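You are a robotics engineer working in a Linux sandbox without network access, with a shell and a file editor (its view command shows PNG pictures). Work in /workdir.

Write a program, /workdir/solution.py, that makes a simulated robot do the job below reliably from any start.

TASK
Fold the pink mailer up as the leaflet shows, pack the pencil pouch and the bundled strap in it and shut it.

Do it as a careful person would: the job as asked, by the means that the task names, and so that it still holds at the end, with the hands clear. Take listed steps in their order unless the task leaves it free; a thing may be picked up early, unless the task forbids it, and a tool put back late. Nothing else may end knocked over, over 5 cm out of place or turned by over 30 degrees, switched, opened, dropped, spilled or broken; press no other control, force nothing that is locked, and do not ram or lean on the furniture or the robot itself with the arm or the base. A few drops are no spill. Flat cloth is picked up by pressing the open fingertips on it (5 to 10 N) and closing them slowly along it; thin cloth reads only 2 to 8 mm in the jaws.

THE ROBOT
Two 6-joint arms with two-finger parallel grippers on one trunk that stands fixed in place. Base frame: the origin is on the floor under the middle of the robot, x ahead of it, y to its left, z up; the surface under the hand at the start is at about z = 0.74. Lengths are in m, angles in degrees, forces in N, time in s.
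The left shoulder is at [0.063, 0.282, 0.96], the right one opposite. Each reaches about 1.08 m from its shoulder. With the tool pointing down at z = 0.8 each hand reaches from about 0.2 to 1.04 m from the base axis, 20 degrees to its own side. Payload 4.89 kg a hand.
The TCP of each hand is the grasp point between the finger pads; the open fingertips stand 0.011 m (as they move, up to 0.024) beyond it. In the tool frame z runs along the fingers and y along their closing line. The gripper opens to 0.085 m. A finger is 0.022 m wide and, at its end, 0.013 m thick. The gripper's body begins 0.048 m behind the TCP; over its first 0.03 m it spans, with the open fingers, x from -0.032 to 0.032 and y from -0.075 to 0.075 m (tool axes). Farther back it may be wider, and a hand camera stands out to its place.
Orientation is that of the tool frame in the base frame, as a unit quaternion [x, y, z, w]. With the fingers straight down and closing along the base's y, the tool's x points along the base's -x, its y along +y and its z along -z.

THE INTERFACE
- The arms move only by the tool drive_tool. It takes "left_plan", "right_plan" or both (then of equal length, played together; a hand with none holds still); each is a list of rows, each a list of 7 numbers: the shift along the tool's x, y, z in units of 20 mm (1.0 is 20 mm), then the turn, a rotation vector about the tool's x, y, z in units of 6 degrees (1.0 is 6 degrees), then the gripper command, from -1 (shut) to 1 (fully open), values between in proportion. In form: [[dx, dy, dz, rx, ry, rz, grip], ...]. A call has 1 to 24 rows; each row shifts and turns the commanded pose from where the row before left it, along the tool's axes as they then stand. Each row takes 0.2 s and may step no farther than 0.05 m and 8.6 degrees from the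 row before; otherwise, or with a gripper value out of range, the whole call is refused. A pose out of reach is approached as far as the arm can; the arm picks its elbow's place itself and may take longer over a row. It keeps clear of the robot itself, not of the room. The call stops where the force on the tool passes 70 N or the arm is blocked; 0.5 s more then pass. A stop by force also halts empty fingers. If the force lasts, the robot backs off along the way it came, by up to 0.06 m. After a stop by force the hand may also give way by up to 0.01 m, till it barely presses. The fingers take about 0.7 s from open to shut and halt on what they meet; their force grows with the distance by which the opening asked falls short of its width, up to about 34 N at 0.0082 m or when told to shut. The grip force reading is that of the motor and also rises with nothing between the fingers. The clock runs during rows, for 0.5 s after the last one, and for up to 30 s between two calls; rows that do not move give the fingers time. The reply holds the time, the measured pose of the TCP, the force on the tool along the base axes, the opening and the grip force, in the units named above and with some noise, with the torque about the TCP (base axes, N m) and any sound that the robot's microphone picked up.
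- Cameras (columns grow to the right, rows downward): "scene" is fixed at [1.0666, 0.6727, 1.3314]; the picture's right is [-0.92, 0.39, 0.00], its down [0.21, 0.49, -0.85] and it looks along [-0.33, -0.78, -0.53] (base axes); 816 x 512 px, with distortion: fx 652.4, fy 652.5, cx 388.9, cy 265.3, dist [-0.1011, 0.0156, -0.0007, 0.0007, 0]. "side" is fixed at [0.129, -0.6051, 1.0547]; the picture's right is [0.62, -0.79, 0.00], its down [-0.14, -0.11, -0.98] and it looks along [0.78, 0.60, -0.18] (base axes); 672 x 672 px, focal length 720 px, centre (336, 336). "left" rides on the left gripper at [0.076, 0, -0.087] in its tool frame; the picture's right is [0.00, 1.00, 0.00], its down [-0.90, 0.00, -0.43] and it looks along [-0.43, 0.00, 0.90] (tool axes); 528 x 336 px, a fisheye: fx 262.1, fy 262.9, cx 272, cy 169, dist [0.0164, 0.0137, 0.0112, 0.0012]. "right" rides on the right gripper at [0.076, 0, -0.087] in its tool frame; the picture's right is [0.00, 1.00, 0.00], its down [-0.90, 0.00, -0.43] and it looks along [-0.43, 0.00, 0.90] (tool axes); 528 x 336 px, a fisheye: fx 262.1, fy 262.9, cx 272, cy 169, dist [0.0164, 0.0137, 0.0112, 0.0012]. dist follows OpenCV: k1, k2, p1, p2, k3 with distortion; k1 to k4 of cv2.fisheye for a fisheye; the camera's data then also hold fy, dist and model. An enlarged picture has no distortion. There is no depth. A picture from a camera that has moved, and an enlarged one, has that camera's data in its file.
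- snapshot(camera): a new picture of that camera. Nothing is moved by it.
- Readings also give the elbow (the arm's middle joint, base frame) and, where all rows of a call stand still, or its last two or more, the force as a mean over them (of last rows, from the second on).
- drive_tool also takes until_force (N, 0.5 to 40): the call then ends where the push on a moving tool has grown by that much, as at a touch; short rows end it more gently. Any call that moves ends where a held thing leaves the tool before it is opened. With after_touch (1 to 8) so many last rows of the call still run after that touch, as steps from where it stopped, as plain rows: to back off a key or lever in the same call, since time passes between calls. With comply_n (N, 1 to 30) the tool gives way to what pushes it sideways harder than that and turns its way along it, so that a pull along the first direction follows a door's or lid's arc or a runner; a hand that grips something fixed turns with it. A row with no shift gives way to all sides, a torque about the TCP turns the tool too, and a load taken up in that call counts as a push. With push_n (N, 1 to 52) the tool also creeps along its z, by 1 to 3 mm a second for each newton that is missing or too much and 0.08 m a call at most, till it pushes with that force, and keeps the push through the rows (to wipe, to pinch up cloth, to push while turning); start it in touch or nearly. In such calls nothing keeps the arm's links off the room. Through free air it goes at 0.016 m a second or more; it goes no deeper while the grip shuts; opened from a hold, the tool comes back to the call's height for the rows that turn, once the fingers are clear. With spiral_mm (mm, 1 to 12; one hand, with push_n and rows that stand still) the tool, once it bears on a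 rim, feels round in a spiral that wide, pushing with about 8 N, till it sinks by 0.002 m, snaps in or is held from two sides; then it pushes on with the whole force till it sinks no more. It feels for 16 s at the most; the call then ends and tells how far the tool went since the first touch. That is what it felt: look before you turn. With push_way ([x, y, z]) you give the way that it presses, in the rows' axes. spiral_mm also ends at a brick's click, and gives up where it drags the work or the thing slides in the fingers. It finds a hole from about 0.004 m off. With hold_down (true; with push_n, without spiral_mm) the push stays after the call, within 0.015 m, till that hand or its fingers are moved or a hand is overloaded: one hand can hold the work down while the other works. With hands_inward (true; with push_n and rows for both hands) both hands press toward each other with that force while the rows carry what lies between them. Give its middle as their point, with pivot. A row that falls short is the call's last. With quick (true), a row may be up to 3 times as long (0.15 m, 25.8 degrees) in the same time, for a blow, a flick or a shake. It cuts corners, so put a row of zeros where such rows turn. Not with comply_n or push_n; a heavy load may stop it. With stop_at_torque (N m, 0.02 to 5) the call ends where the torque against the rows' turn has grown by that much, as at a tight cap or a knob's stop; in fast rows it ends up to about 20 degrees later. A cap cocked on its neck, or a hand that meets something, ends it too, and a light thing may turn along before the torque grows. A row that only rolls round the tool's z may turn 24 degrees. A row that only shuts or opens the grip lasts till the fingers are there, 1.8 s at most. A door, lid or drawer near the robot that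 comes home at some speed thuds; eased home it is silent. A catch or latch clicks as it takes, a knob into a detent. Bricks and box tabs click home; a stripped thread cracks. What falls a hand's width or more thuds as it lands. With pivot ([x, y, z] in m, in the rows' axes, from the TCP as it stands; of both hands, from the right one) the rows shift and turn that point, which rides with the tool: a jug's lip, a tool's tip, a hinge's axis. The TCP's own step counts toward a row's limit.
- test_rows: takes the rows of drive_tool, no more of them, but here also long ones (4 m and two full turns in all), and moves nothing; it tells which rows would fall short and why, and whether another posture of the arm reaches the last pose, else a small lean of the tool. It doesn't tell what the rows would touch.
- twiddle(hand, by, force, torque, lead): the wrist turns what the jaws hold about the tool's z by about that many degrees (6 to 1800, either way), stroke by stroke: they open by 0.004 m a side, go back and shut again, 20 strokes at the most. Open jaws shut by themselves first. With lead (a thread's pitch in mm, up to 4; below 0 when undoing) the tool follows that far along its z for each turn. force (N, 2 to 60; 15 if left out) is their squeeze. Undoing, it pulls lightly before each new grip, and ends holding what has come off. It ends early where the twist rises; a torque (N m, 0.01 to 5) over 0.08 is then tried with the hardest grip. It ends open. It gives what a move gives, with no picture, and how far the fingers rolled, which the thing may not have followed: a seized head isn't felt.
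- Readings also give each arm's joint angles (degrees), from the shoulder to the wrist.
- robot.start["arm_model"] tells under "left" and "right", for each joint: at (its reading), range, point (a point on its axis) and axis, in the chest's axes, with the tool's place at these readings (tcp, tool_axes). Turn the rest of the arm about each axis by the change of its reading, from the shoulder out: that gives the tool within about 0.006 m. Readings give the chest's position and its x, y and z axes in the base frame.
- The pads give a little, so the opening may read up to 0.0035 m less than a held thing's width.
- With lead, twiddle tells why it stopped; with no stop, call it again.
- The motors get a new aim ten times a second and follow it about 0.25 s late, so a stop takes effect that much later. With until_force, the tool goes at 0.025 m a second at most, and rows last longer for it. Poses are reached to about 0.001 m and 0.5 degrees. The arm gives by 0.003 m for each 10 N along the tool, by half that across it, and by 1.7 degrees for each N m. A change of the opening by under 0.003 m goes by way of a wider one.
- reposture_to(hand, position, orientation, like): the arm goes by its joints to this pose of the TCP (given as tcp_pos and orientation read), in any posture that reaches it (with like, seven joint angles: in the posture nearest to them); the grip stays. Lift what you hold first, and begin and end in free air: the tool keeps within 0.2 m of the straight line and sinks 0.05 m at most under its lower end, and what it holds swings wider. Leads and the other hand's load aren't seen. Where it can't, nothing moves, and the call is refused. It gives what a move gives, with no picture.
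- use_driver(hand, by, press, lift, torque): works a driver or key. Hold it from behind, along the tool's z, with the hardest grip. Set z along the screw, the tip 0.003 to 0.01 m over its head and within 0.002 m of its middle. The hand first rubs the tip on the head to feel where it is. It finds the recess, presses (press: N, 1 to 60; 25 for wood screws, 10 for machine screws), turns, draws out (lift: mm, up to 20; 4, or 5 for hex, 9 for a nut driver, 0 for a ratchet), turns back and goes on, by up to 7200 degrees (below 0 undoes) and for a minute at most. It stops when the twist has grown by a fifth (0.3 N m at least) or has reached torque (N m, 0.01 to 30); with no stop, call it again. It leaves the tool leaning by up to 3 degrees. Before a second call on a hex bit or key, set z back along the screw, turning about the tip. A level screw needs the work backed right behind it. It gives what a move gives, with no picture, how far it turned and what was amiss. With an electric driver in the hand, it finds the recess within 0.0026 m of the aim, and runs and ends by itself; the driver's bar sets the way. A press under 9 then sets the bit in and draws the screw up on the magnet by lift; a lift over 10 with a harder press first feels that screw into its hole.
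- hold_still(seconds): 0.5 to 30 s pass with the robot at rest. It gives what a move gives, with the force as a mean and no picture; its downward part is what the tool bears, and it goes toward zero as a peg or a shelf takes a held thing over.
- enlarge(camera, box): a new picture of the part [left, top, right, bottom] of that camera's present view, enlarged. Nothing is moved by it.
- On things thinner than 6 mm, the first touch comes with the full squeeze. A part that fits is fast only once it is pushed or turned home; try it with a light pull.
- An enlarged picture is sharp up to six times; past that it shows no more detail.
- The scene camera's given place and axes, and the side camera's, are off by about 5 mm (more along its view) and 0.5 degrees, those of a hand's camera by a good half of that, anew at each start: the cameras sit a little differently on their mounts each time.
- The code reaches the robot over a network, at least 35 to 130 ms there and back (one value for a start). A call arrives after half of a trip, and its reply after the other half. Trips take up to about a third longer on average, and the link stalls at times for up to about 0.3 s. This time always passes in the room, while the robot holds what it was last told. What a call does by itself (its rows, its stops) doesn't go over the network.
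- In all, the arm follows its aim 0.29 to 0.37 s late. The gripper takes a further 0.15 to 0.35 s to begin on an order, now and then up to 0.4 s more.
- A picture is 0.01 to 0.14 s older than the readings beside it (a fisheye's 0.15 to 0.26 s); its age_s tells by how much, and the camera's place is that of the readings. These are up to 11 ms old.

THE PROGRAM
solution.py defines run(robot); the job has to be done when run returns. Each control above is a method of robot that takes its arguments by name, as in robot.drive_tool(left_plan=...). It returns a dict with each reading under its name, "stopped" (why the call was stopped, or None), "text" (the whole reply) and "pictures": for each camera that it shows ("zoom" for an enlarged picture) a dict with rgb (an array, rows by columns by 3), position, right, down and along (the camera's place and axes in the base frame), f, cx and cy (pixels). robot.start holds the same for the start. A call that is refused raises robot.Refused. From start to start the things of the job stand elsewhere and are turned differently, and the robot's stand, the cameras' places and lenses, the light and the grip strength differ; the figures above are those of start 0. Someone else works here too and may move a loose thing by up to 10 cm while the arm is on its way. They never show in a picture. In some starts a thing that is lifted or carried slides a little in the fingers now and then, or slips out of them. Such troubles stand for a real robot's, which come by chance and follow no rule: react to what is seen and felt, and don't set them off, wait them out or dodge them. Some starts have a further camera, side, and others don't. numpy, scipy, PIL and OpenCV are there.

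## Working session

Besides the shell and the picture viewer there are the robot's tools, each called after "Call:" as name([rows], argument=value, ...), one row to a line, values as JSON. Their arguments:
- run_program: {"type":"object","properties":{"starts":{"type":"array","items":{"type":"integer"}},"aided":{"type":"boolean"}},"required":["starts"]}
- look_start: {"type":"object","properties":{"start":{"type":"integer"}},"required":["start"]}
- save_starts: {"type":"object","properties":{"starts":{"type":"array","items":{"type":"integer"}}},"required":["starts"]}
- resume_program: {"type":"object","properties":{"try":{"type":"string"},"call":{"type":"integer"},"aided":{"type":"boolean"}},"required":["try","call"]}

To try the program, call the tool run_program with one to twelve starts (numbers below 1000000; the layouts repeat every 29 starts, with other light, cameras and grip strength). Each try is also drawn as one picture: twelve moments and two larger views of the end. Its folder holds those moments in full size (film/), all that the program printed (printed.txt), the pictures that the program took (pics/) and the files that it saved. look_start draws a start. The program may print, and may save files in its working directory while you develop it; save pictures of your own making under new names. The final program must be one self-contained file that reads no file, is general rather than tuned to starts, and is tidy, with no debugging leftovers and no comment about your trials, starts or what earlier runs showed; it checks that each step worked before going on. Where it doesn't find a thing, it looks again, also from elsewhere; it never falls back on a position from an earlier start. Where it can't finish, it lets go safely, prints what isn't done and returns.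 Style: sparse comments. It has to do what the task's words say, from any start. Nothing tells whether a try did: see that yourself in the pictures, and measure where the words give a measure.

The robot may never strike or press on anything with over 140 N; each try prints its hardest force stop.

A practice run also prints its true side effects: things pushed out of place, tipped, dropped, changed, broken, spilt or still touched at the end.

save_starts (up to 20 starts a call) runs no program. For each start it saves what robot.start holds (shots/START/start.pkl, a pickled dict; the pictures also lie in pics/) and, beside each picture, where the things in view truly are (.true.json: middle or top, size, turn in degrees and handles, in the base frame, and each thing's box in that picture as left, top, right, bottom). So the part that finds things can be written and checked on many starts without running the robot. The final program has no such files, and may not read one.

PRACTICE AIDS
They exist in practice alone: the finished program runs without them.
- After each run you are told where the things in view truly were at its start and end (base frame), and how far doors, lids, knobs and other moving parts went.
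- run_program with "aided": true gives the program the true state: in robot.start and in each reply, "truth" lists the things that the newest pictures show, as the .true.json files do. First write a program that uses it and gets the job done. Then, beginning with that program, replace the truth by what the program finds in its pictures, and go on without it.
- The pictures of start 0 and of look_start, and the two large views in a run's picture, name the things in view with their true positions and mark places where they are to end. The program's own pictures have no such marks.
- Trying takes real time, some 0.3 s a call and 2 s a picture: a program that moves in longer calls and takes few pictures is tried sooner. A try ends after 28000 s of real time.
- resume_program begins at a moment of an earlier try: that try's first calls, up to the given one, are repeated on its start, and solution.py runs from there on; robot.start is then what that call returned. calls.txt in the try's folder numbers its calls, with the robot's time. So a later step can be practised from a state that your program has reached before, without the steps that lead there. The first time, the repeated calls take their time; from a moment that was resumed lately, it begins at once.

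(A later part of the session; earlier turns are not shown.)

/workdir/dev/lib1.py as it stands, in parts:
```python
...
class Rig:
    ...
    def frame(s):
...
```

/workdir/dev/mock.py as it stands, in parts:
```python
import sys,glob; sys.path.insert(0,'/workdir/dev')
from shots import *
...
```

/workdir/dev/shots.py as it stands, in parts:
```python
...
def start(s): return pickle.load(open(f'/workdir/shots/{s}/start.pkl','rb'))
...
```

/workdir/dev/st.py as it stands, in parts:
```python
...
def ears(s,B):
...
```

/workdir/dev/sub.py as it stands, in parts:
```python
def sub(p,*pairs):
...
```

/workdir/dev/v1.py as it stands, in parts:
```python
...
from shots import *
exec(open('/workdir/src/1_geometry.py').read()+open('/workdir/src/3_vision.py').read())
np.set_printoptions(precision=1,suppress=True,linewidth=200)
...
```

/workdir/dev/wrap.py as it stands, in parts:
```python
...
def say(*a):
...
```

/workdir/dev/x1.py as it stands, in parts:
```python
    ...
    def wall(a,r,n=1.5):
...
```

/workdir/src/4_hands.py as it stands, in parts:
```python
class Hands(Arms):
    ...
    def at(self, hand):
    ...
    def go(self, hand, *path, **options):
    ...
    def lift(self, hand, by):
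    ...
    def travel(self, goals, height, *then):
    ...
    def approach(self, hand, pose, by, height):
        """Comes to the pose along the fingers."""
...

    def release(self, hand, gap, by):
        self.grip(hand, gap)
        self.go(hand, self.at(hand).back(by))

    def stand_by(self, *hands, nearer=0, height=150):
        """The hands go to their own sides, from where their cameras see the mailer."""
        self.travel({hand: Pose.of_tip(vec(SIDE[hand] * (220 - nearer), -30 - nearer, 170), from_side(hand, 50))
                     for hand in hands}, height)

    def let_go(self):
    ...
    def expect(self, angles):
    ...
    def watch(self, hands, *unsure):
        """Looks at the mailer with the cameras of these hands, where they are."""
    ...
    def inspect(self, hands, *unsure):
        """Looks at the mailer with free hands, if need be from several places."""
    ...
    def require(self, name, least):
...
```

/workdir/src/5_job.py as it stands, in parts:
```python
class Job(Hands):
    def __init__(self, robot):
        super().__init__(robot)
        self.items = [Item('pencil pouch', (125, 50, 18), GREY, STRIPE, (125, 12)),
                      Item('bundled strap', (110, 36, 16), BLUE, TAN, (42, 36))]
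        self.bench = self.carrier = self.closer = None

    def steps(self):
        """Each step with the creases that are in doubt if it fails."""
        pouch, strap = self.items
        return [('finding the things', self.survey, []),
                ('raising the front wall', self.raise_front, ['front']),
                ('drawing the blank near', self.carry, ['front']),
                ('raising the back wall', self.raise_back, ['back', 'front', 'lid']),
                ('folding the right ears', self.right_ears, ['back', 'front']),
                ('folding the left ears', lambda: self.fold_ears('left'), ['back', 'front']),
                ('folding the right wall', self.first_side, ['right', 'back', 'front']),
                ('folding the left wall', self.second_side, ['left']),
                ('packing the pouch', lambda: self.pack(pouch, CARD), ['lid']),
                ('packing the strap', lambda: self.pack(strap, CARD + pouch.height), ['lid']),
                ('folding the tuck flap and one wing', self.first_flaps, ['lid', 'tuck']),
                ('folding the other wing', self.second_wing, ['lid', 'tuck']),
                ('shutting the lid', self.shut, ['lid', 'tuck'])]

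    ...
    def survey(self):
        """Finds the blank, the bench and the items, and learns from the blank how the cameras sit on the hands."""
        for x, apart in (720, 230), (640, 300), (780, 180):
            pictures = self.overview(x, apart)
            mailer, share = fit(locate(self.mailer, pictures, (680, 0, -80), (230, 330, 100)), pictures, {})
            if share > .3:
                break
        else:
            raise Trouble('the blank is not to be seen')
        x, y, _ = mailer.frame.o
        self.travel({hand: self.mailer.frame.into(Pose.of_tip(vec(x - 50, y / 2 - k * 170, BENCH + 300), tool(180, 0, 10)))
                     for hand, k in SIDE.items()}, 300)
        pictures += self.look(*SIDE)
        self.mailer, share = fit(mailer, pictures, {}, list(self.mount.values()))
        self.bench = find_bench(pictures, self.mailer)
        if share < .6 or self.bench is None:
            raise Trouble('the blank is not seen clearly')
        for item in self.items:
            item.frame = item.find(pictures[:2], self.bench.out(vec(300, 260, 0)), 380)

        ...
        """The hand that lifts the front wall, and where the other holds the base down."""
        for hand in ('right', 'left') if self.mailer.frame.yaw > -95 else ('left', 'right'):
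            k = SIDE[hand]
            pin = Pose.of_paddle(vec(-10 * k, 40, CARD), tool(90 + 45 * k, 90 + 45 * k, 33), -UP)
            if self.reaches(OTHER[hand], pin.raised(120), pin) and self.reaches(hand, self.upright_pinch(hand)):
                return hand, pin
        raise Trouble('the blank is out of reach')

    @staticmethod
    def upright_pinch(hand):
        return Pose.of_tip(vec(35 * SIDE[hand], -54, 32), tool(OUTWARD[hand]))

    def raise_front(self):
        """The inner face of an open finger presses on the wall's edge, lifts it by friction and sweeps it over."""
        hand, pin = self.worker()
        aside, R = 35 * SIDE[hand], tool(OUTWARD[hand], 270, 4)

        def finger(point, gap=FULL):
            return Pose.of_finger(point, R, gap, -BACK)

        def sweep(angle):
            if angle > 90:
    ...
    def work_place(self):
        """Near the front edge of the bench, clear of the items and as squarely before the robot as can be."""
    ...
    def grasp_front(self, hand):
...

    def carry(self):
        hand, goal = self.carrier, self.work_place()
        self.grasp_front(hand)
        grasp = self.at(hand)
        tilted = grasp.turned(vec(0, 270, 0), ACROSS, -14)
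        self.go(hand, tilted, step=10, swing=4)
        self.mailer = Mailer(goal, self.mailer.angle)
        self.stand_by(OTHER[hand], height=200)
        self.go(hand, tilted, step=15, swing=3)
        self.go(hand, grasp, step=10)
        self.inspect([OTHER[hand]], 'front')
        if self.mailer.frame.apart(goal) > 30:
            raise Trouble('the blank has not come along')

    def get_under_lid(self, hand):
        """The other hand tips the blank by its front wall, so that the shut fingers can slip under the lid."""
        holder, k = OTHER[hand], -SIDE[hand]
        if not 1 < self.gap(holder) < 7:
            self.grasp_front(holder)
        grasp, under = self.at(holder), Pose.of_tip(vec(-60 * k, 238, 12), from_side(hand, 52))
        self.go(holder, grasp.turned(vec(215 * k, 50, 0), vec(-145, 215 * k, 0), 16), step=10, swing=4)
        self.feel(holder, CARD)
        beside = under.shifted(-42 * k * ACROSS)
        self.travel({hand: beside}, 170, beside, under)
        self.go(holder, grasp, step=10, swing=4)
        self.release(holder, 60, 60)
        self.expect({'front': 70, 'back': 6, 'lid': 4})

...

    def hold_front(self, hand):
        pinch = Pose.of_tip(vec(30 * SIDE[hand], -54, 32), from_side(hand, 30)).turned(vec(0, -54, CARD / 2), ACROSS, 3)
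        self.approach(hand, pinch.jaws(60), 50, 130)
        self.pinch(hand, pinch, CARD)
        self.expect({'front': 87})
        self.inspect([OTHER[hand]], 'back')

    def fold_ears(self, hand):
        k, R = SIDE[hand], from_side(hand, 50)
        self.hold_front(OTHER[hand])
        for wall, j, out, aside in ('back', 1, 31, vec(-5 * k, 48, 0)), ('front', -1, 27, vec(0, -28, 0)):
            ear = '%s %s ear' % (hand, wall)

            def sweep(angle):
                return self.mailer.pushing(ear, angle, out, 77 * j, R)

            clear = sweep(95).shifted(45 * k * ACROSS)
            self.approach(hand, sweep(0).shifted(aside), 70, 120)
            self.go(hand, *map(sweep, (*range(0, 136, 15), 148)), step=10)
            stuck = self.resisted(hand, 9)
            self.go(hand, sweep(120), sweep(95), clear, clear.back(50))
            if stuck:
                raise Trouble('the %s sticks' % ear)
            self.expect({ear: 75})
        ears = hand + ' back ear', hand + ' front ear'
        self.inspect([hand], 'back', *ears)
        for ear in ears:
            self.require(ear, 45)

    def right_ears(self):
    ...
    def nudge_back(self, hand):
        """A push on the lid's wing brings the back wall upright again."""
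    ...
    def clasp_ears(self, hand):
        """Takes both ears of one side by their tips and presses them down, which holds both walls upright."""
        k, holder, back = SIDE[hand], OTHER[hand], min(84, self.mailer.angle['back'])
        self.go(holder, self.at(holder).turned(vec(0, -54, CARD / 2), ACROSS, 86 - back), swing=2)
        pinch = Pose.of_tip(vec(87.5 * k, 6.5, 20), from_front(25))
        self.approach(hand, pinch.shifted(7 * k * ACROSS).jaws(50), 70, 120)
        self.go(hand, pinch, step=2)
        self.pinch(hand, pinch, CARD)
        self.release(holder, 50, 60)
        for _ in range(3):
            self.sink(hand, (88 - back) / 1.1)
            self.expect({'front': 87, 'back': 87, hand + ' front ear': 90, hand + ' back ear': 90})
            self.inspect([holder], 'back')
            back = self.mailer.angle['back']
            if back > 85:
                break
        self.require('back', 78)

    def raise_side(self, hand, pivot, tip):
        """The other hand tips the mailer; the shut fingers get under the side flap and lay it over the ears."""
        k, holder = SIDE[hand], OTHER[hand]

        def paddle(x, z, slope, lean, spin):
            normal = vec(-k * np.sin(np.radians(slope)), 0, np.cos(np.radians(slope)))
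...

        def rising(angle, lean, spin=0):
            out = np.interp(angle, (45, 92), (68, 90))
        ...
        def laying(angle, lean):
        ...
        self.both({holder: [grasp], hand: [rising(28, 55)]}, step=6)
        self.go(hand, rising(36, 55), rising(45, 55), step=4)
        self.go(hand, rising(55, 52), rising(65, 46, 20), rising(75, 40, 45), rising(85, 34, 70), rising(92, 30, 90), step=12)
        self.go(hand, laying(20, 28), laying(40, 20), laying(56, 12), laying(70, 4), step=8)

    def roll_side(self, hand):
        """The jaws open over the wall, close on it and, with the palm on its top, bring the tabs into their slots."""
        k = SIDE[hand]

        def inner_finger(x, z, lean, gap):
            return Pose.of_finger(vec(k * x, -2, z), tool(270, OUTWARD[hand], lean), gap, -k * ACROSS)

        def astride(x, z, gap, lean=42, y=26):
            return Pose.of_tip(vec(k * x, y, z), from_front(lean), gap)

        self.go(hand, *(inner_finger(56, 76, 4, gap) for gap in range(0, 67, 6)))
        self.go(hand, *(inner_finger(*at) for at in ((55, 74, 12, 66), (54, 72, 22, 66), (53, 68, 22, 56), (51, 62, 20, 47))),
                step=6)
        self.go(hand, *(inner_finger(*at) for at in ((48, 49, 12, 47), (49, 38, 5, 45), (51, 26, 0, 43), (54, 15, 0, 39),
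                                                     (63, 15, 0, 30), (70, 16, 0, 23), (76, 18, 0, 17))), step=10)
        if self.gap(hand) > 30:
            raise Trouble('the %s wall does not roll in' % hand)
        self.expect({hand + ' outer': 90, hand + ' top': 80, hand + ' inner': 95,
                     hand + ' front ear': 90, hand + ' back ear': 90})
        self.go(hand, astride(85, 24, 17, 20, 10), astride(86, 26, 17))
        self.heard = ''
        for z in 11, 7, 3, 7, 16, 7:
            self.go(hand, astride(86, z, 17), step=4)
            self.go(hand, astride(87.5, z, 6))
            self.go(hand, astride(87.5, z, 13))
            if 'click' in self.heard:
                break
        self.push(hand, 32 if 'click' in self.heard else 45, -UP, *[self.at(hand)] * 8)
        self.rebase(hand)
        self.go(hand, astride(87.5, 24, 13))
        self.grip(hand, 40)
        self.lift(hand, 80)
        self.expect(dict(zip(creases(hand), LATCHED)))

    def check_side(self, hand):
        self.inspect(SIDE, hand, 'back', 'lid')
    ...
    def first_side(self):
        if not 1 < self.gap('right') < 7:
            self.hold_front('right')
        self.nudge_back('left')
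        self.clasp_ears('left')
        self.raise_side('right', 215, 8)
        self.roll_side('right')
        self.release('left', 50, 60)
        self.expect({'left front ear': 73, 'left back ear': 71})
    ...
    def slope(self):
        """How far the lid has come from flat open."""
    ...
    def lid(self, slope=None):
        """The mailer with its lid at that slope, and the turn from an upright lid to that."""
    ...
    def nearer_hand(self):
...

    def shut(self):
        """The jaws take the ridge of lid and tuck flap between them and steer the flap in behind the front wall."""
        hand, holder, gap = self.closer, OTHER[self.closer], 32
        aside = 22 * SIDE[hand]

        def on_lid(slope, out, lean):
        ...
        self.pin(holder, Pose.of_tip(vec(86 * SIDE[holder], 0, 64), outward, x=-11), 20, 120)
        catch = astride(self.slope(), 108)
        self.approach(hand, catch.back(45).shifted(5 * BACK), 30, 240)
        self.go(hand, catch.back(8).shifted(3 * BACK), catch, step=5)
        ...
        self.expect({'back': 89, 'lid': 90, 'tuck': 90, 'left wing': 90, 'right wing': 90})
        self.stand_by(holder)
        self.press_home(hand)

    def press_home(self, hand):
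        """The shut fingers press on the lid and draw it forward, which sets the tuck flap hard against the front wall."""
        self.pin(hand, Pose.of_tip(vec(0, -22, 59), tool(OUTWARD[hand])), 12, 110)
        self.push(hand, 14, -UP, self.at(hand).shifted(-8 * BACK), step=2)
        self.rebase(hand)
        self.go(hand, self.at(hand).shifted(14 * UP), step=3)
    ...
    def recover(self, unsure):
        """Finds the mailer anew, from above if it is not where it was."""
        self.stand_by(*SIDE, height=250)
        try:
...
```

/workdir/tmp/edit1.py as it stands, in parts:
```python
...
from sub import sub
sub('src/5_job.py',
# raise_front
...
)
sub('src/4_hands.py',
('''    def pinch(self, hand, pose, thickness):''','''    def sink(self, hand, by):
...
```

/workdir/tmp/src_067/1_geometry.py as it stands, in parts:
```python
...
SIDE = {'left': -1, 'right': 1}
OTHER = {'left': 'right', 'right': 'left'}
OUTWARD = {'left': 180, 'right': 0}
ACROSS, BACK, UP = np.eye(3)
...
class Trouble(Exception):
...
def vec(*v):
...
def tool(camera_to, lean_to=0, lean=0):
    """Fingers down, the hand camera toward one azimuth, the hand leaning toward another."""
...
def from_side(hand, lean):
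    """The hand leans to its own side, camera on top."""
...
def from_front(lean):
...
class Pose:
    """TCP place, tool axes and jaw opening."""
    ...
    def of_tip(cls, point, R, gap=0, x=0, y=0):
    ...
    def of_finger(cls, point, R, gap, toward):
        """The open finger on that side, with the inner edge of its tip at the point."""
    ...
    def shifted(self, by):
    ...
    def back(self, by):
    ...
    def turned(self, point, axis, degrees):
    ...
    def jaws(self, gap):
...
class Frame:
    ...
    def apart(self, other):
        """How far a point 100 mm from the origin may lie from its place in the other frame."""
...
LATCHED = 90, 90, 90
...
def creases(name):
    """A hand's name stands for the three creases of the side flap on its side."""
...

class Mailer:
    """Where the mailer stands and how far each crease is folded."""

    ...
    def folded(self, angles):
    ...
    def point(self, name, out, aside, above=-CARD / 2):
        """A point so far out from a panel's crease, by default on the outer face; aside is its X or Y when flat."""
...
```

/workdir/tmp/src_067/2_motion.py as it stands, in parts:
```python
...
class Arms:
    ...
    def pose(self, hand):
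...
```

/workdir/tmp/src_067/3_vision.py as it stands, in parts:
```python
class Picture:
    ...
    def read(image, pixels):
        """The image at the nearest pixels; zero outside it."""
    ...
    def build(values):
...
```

```bash
cd /workdir && cat > tmp/edit2.py <<'EOF'
import sys; sys.path.insert(0,'/workdir/dev')
from sub import sub
sub('src/1_geometry.py',
('''class Mailer:
    """Where''','''def ears(hand):
    return [hand + ' back ear', hand + ' front ear']


class Mailer:
    """Where'''))
sub('src/4_hands.py',
('''        self.travel({hand: Pose.of_tip(vec(SIDE[hand] * (220 - nearer), -30 - nearer, 170), from_side(hand, 50))
                     for hand in hands}, height)
''','''        yaw = self.mailer.frame.yaw
        poses = {hand: Pose.of_tip(vec(SIDE[hand] * (220 - nearer), -30 - nearer, 170), from_side(hand, 50)) for hand in hands}
        self.travel({hand: pose.turned(0 * UP, UP, np.clip(yaw, -110, -70) - yaw) for hand, pose in poses.items()}, height)
'''),
('''    def release(self, hand, gap, by):''','''    def holds_card(self, hand):
        return 1 < self.gap(hand) < 7

    def release(self, hand, gap, by):'''))
sub('src/5_job.py',
("self.bench = self.carrier = self.closer = None","self.bench = self.place = self.carrier = self.closer = None"),
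("self.first_side, ['right', 'back', 'front']),","self.first_side, ['back', 'front', 'right', *ears('right'), *ears('left')]),"),
("self.second_side, ['left']),","self.second_side, ['left', *ears('left')]),"),
('''    def carry(self):
        hand, goal = self.carrier, self.work_place()
        self.grasp_front(hand)
        grasp = self.at(hand)
        tilted = grasp.turned(vec(0, 270, 0), ACROSS, -14)
''','''    def draw(self, hand, goal, tilt):
        """Takes the mailer by its front wall and draws it to the goal, tilted so far."""
        self.grasp_front(hand)
        grasp = self.at(hand)
        tilted = grasp.turned(vec(0, 270, 0), ACROSS, -tilt)
'''),
('''            raise Trouble('the blank has not come along')
''','''            raise Trouble('the mailer has not come along')
        self.place = goal

    def carry(self):
        self.draw(self.carrier, self.work_place(), 14)
'''),
('''        if not 1 < self.gap(holder) < 7:
''','''        if not self.holds_card(holder):
'''),
('''        ears = hand + ' back ear', hand + ' front ear'
        self.inspect([hand], 'back', *ears)
        for ear in ears:
            self.require(ear, 45)
''','''        self.inspect([hand], 'back', *ears(hand))
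        for ear in ears(hand):
            self.require(ear, 55)

    def ears_stand_out(self, hand):
        return self.mailer.angle[hand + ' outer'] < 30 and min(self.mailer.angle[ear] for ear in ears(hand)) < 62
'''),
('''            self.expect({'front': 87, 'back': 87, hand + ' front ear': 90, hand + ' back ear': 90})
''','''            self.expect({'front': 87, 'back': 87, **dict.fromkeys(ears(hand), 90)})
'''),
('''    def raise_side(self, hand, pivot, tip):
''','''    @staticmethod
    def inner_finger(hand, x, z, lean, gap):
        return Pose.of_finger(vec(SIDE[hand] * x, -2, z), tool(270, OUTWARD[hand], lean), gap, -SIDE[hand] * ACROSS)

    def raise_side(self, hand, pivot, tip):
'''),
('''        self.go(hand, rising(36, 55), rising(45, 55), step=4)
''','''        self.go(hand, rising(36, 55), rising(45, 55), step=4)
        self.expect(dict(zip(creases(hand), (45, 8, 6))))
        self.confirm(hand)
'''),
('''laying(70, 4), step=8)

    def roll_side(self, hand):
        """The jaws open over the wall, close on it and, with the palm on its top, bring the tabs into their slots."""
        k = SIDE[hand]

        def inner_finger(x, z, lean, gap):
            return Pose.of_finger(vec(k * x, -2, z), tool(270, OUTWARD[hand], lean), gap, -k * ACROSS)

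        def astride(x, z, gap, lean=42, y=26):
            return Pose.of_tip(vec(k * x, y, z), from_front(lean), gap)

        self.go(hand, *(inner_finger(56, 76, 4, gap) for gap in range(0, 67, 6)))
        self.go(hand, *(inner_finger(*at) for at in ((55, 74, 12, 66), (54, 72, 22, 66), (53, 68, 22, 56), (51, 62, 20, 47))),
                step=6)
        self.go(hand, *(inner_finger(*at) for at in ((48, 49, 12, 47), (49, 38, 5, 45), (51, 26, 0, 43), (54, 15, 0, 39),
                                                     (63, 15, 0, 30), (70, 16, 0, 23), (76, 18, 0, 17))), step=10)
        if self.gap(hand) > 30:
            raise Trouble('the %s wall does not roll in' % hand)
        self.expect({hand + ' outer': 90, hand + ' top': 80, hand + ' inner': 95,
                     hand + ' front ear': 90, hand + ' back ear': 90})
''','''laying(70, 4), step=8)
        self.go(hand, *(self.inner_finger(hand, 56, 76, 4, gap) for gap in range(0, 67, 6)))
        self.go(hand, *(self.inner_finger(hand, *at) for at in ((55, 74, 12, 66), (54, 72, 22, 66), (53, 68, 22, 56))), step=6)

    def confirm(self, hand):
        """Checks that the mailer has not slipped while it was tipped."""
        held = self.mailer
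        self.watch([hand], hand, 'back')
        self.require('back', 78)
        if self.mailer.frame.apart(held.frame) > 12:
            raise Trouble('the mailer has slipped')
        self.mailer = held

    def gather_side(self, hand):
        """The open jaws take up a side flap that stands half folded."""
        first, *path = (self.inner_finger(hand, *at, 48) for at in ((135, 85, 38), (110, 78, 38), (86, 69, 38), (71, 78, 38),
                                                                    (51, 75, 30)))
        self.approach(hand, first.shifted(25 * SIDE[hand] * ACROSS), 30, 150)
        self.go(hand, first, *path, step=6)

    def roll_side(self, hand, pivot, tip):
        """The jaws close on the wall from both sides and, with the palm on its top, bring the tabs into their slots."""
        def astride(x, z, gap, lean=42, y=26):
            return Pose.of_tip(vec(SIDE[hand] * x, y, z), from_front(lean), gap)

        if self.mailer.angle[hand + ' outer'] < 35:
            self.raise_side(hand, pivot, tip)
        else:
            self.gather_side(hand)
        self.go(hand, self.inner_finger(hand, 51, 62, 20, 47), step=6)
        self.go(hand, *(self.inner_finger(hand, *at) for at in (
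            (48, 49, 12, 47), (49, 38, 5, 45), (51, 26, 0, 43), (54, 15, 0, 39), (63, 15, 0, 30), (70, 16, 0, 23),
            (76, 18, 0, 17))), step=10)
        if self.gap(hand) > 30:
            raise Trouble('the %s wall does not roll in' % hand)
        self.expect({**dict(zip(creases(hand), LATCHED)), **dict.fromkeys(ears(hand), 90)})
'''),
('''        self.lift(hand, 80)
        self.expect(dict(zip(creases(hand), LATCHED)))
''','''        self.lift(hand, 80)
'''),
('''        if not 1 < self.gap('right') < 7:
            self.hold_front('right')
        self.nudge_back('left')
        self.clasp_ears('left')
        self.raise_side('right', 215, 8)
        self.roll_side('right')
''','''        if self.ears_stand_out('right'):
            self.right_ears()
        if self.ears_stand_out('left'):
            self.fold_ears('left')
        self.hold_front('right')
        self.nudge_back('left')
        self.clasp_ears('left')
        self.roll_side('right', 215, 8)
'''),
('''        self.hold_front('right')
        self.raise_side('left', 92, 12)
        self.roll_side('left')
''','''        if self.ears_stand_out('left'):
            self.fold_ears('left')
        self.hold_front('right')
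        self.roll_side('left', 92, 12)
'''),
('''    def hold_front(self, hand):
''','''    def hold_front(self, hand):
        if self.holds_card(hand):
            return
'''),
# shut
('''    def shut(self):
        """The jaws take the ridge of lid and tuck flap between them and steer the flap in behind the front wall."""
        hand, holder, gap = self.closer, OTHER[self.closer], 32
        aside = 22 * SIDE[hand]
''','''    def reopen(self, hand):
        """The shut fingers get under the tuck flap from the side and swing the lid back."""
        def under(slope):
            return Pose.of_tip(self.lid(slope)[0].point('lid', 112, 60 * SIDE[hand], 0), from_side(hand, 60))

        slopes = np.linspace(min(self.slope() + 26, 172), 62, 10)
        self.approach(hand, under(slopes[0]), 80, 150)
        self.go(hand, *map(under, slopes), under(90), under(115), under(115).back(80), step=10)
        self.expect({'lid': 8})
        self.inspect([hand], 'lid', 'tuck')

    def tuck_in(self, hand):
        """The jaws take the ridge of lid and tuck flap between them and steer the flap in behind the front wall."""
        holder, aside, gap = OTHER[hand], 22 * SIDE[hand], 32
'''),
('''        catch = astride(self.slope(), 108)
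''','''        if self.slope() > 108:
            self.reopen(hand)
        catch = astride(self.slope(), 108)
'''),
('''        self.stand_by(holder)
        self.press_home(hand)

    def press_home(self, hand):
        """The shut fingers press on the lid and draw it forward, which sets the tuck flap hard against the front wall."""
''','''        self.stand_by(holder)

    def shut(self):
        """At last the fingers press on the lid and draw it forward, which sets the tuck flap hard against the front wall."""
        hand = self.closer
        if self.slope() < 162:
            self.tuck_in(hand)
'''),
('''        """Finds the mailer anew, from above if it is not where it was."""
''','''        """Finds the mailer anew, from above if need be, and draws it back to its place if it has been shifted."""
'''),
('''(230, 330, 100))
            self.inspect(SIDE, *unsure)
''','''(230, 330, 100))
            self.inspect(SIDE, *unsure)
        if self.place and not self.closer and self.mailer.frame.apart(self.place) > 40:
            hand = self.nearer_hand()
            self.draw(hand, self.place, 0)
            self.release(hand, 60, 60)
            self.inspect(SIDE, 'front', *unsure)
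'''),
)
EOF
python tmp/edit2.py && python dev/build.py retries 4 && (timeout 500 python dev/mock.py 10 2>&1 | tail -5 | cut -c1-200); sed -n 40,62p dev/mock.py | cut -c1-240
```

```text
10 at [546. -49.] -74 right [('left', 0, 0), ('right', 0, 0)] calls 249 t476
     acking the pouch | left box 2 ('fol', ['pack:1240'])
     acking the strap | right J3 6 ['fetch:1176']
     lap and one wing | left J6 8 ['fold_wing:1274']
                    for k,v,r in kin.body(s.K[h],s.P[h].gap):
                        for nm,tree in s.obst.items():
                            d=tree.query(v,distance_upper_bound=r+15)[0].min()-r
                            if d<(15 if nm!='box' else 2.5): s.note(h+' '+nm,d,(k,where))
        r=s.reply()
        if kw.get('until_force')==3: r['stopped']='touch'
        return r
class Mock(Job):
    def look(s,*h): return [None]
    def recognise(s,p,u): return True
    def feel(s,*a): pass
    def spot(s,item,hand): return True
    def draw_near(s,item):
        super().draw_near(item); m=s.mailer.frame.into(item.frame.o)*(1,1,0); w=vec(205*np.sign(m[0]),170,0)-m; w*=min(1,110/np.linalg.norm(w))
        item.frame=Frame(*s.mailer.frame.out(m+w)[:2],item.frame.yaw); print('   drag',item.name,m[:2],w[:2])
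    def pick(s,item):
        s.robot.obst.pop(item.name); item.slid=lambda *a:0; r=super().pick(item); item.find=lambda *a:Frame(*s.mailer.frame.o[:2],s.mailer.frame.yaw); s.picks=getattr(s,'picks',[])+[r]; return r
    def survey(s):
        T=s.T; s.overview(720,230); m=true_frame(T['pink mailer']); x,y,_=m.o
        s.travel({hand: s.mailer.frame.into(Pose.of_tip(vec(x-50, y/2 - k * 170, BENCH + 300), tool(180, 0, 10))) for hand, k in SIDE.items()}, 300)
        s.mailer=Mailer(m); s.bench=bench_of(T)
        for it in s.items: it.frame=true_frame(T[it.name])
def bench_of(T):
```

```bash
cd /workdir && sed -i 's/return 1 < self.gap(hand) < 7/return 1.5 < self.gap(hand) < 7/' src/4_hands.py && cat > dev/faults.py <<'EOF'
# faults.py "START:name,name START:..." -> tmp/faults_exp.py (then build with exp tmp/faults_exp.py)
import sys,glob,pickle
src=''.join(open(f).read() for f in sorted(glob.glob('/workdir/src/*.py'))).split('\n')
def line(t):
    r=[i+1 for i,l in enumerate(src) if t in l]; assert len(r)==1,(t,r); return r[0]
F={ # name: (line text, nth move on that line, action)
'front':("self.go(hand, *map(sweep, (60, 70",1,'T'),
'front0':("*map(self.at(hand).shifted, arc)",1,'T'),
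'carry':("self.go(hand, tilted, step=10",1,'open'),
'under':("self.go(holder, grasp.turned(vec(215",1,'open'),
'back':("*map(swing, (15, 25",1,'T'),
'back2':("*map(swing, range(45",1,'T'),
'ear':("self.go(hand, sweep(120), sweep(95)",1,'T'),
'slip1':("self.go(holder, grasp.turned(-k * pivot",1,'slip'),
'slip2':("self.go(holder, grasp.turned(-k * pivot",2,'slip'),
'lay1':("laying(20, 28)",1,'T'),'lay2':("laying(20, 28)",2,'T'),
'roll1':("self.go(hand, *(self.inner_finger(hand, *at) for at in (\n"[:-1]+"",1,'T'),
'opened1':("self.inner_finger(hand, 51, 62, 20, 47)",1,'T'),'opened2':("self.inner_finger(hand, 51, 62, 20, 47)",2,'T'),
'drop':("for pose in path), step=20",1,'open'),'drop2':("for pose in path), step=20",2,'open'),
'tuck':("self.go(hand, sweep(100), sweep(80)",1,'T'),
'wing1':("self.go(hand, sweep(140), sweep(120)",1,'T'),'wing2':("self.go(hand, sweep(140), sweep(120)",2,'T'),
'steer1':("for at in stations), step=step",1,'T'),'steer2':("for at in stations), step=step",2,'T'),'steer3':("for at in stations), step=step",3,'T'),
'down':("on_lid(168, 76, 5)",1,'T'),
}
def find(t):
    if t.endswith('in ('): 
        r=[i+1 for i,l in enumerate(src) if l.endswith(t)]; assert len(r)==1; return r[0]
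    return line(t)
T={}
for part in sys.argv[1].split():
    s,names=part.split(':'); st=pickle.load(open('/workdir/shots/%d/start.pkl'%int(s),'rb'))
    T[tuple(st['left_tcp_pos'][:2]+st['right_tcp_pos'][:2])]={(find(F[n][0]),F[n][1]):F[n][2] for n in names.split(',') if n}
open('/workdir/tmp/faults_exp.py','w').write('''
TABLE=%r
_Dev=Dev
class Dev(_Dev):
    def move(s,paths,**kw):
        if not hasattr(s,'faults'):
            st=s.robot.start; key=np.array(st['left_tcp_pos'][:2]+st['right_tcp_pos'][:2]); k=min(TABLE,key=lambda k:np.abs(key-k).max())
            s.faults=dict(TABLE[k]) if np.abs(key-k).max()<.003 else {}; s.counts={}; print('faults',list(s.faults.values()))
        r=super().move(paths,**kw); h=next(iter(paths))
        f=[f for f in traceback.extract_stack() if f.name in Job.__dict__ or f.name=='steer'][-1]
        s.counts[f.lineno]=s.counts.get(f.lineno,0)+1; a=s.faults.pop((f.lineno,s.counts[f.lineno]),None)
        if a=='T': raise Trouble('INJECTED')
        if a:
            say('INJECT',a); aim=s.aim[h]; g=s.gap(h)
            super().move({h:[aim.jaws(g+(4 if a=='slip' else 22))]*(2 if a=='slip' else 5)}); super().move({h:[aim]*5})
        return r
'''%T)
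EOF
python dev/faults.py "12:slip1,lay2,steer2 13:back,lay1,drop,wing1 16:front,carry,roll1,steer3 15:front0,under,ear,slip2,tuck,down" && python dev/build.py retries 12 exp tmp/faults_exp.py
```

```text
(no output)
```

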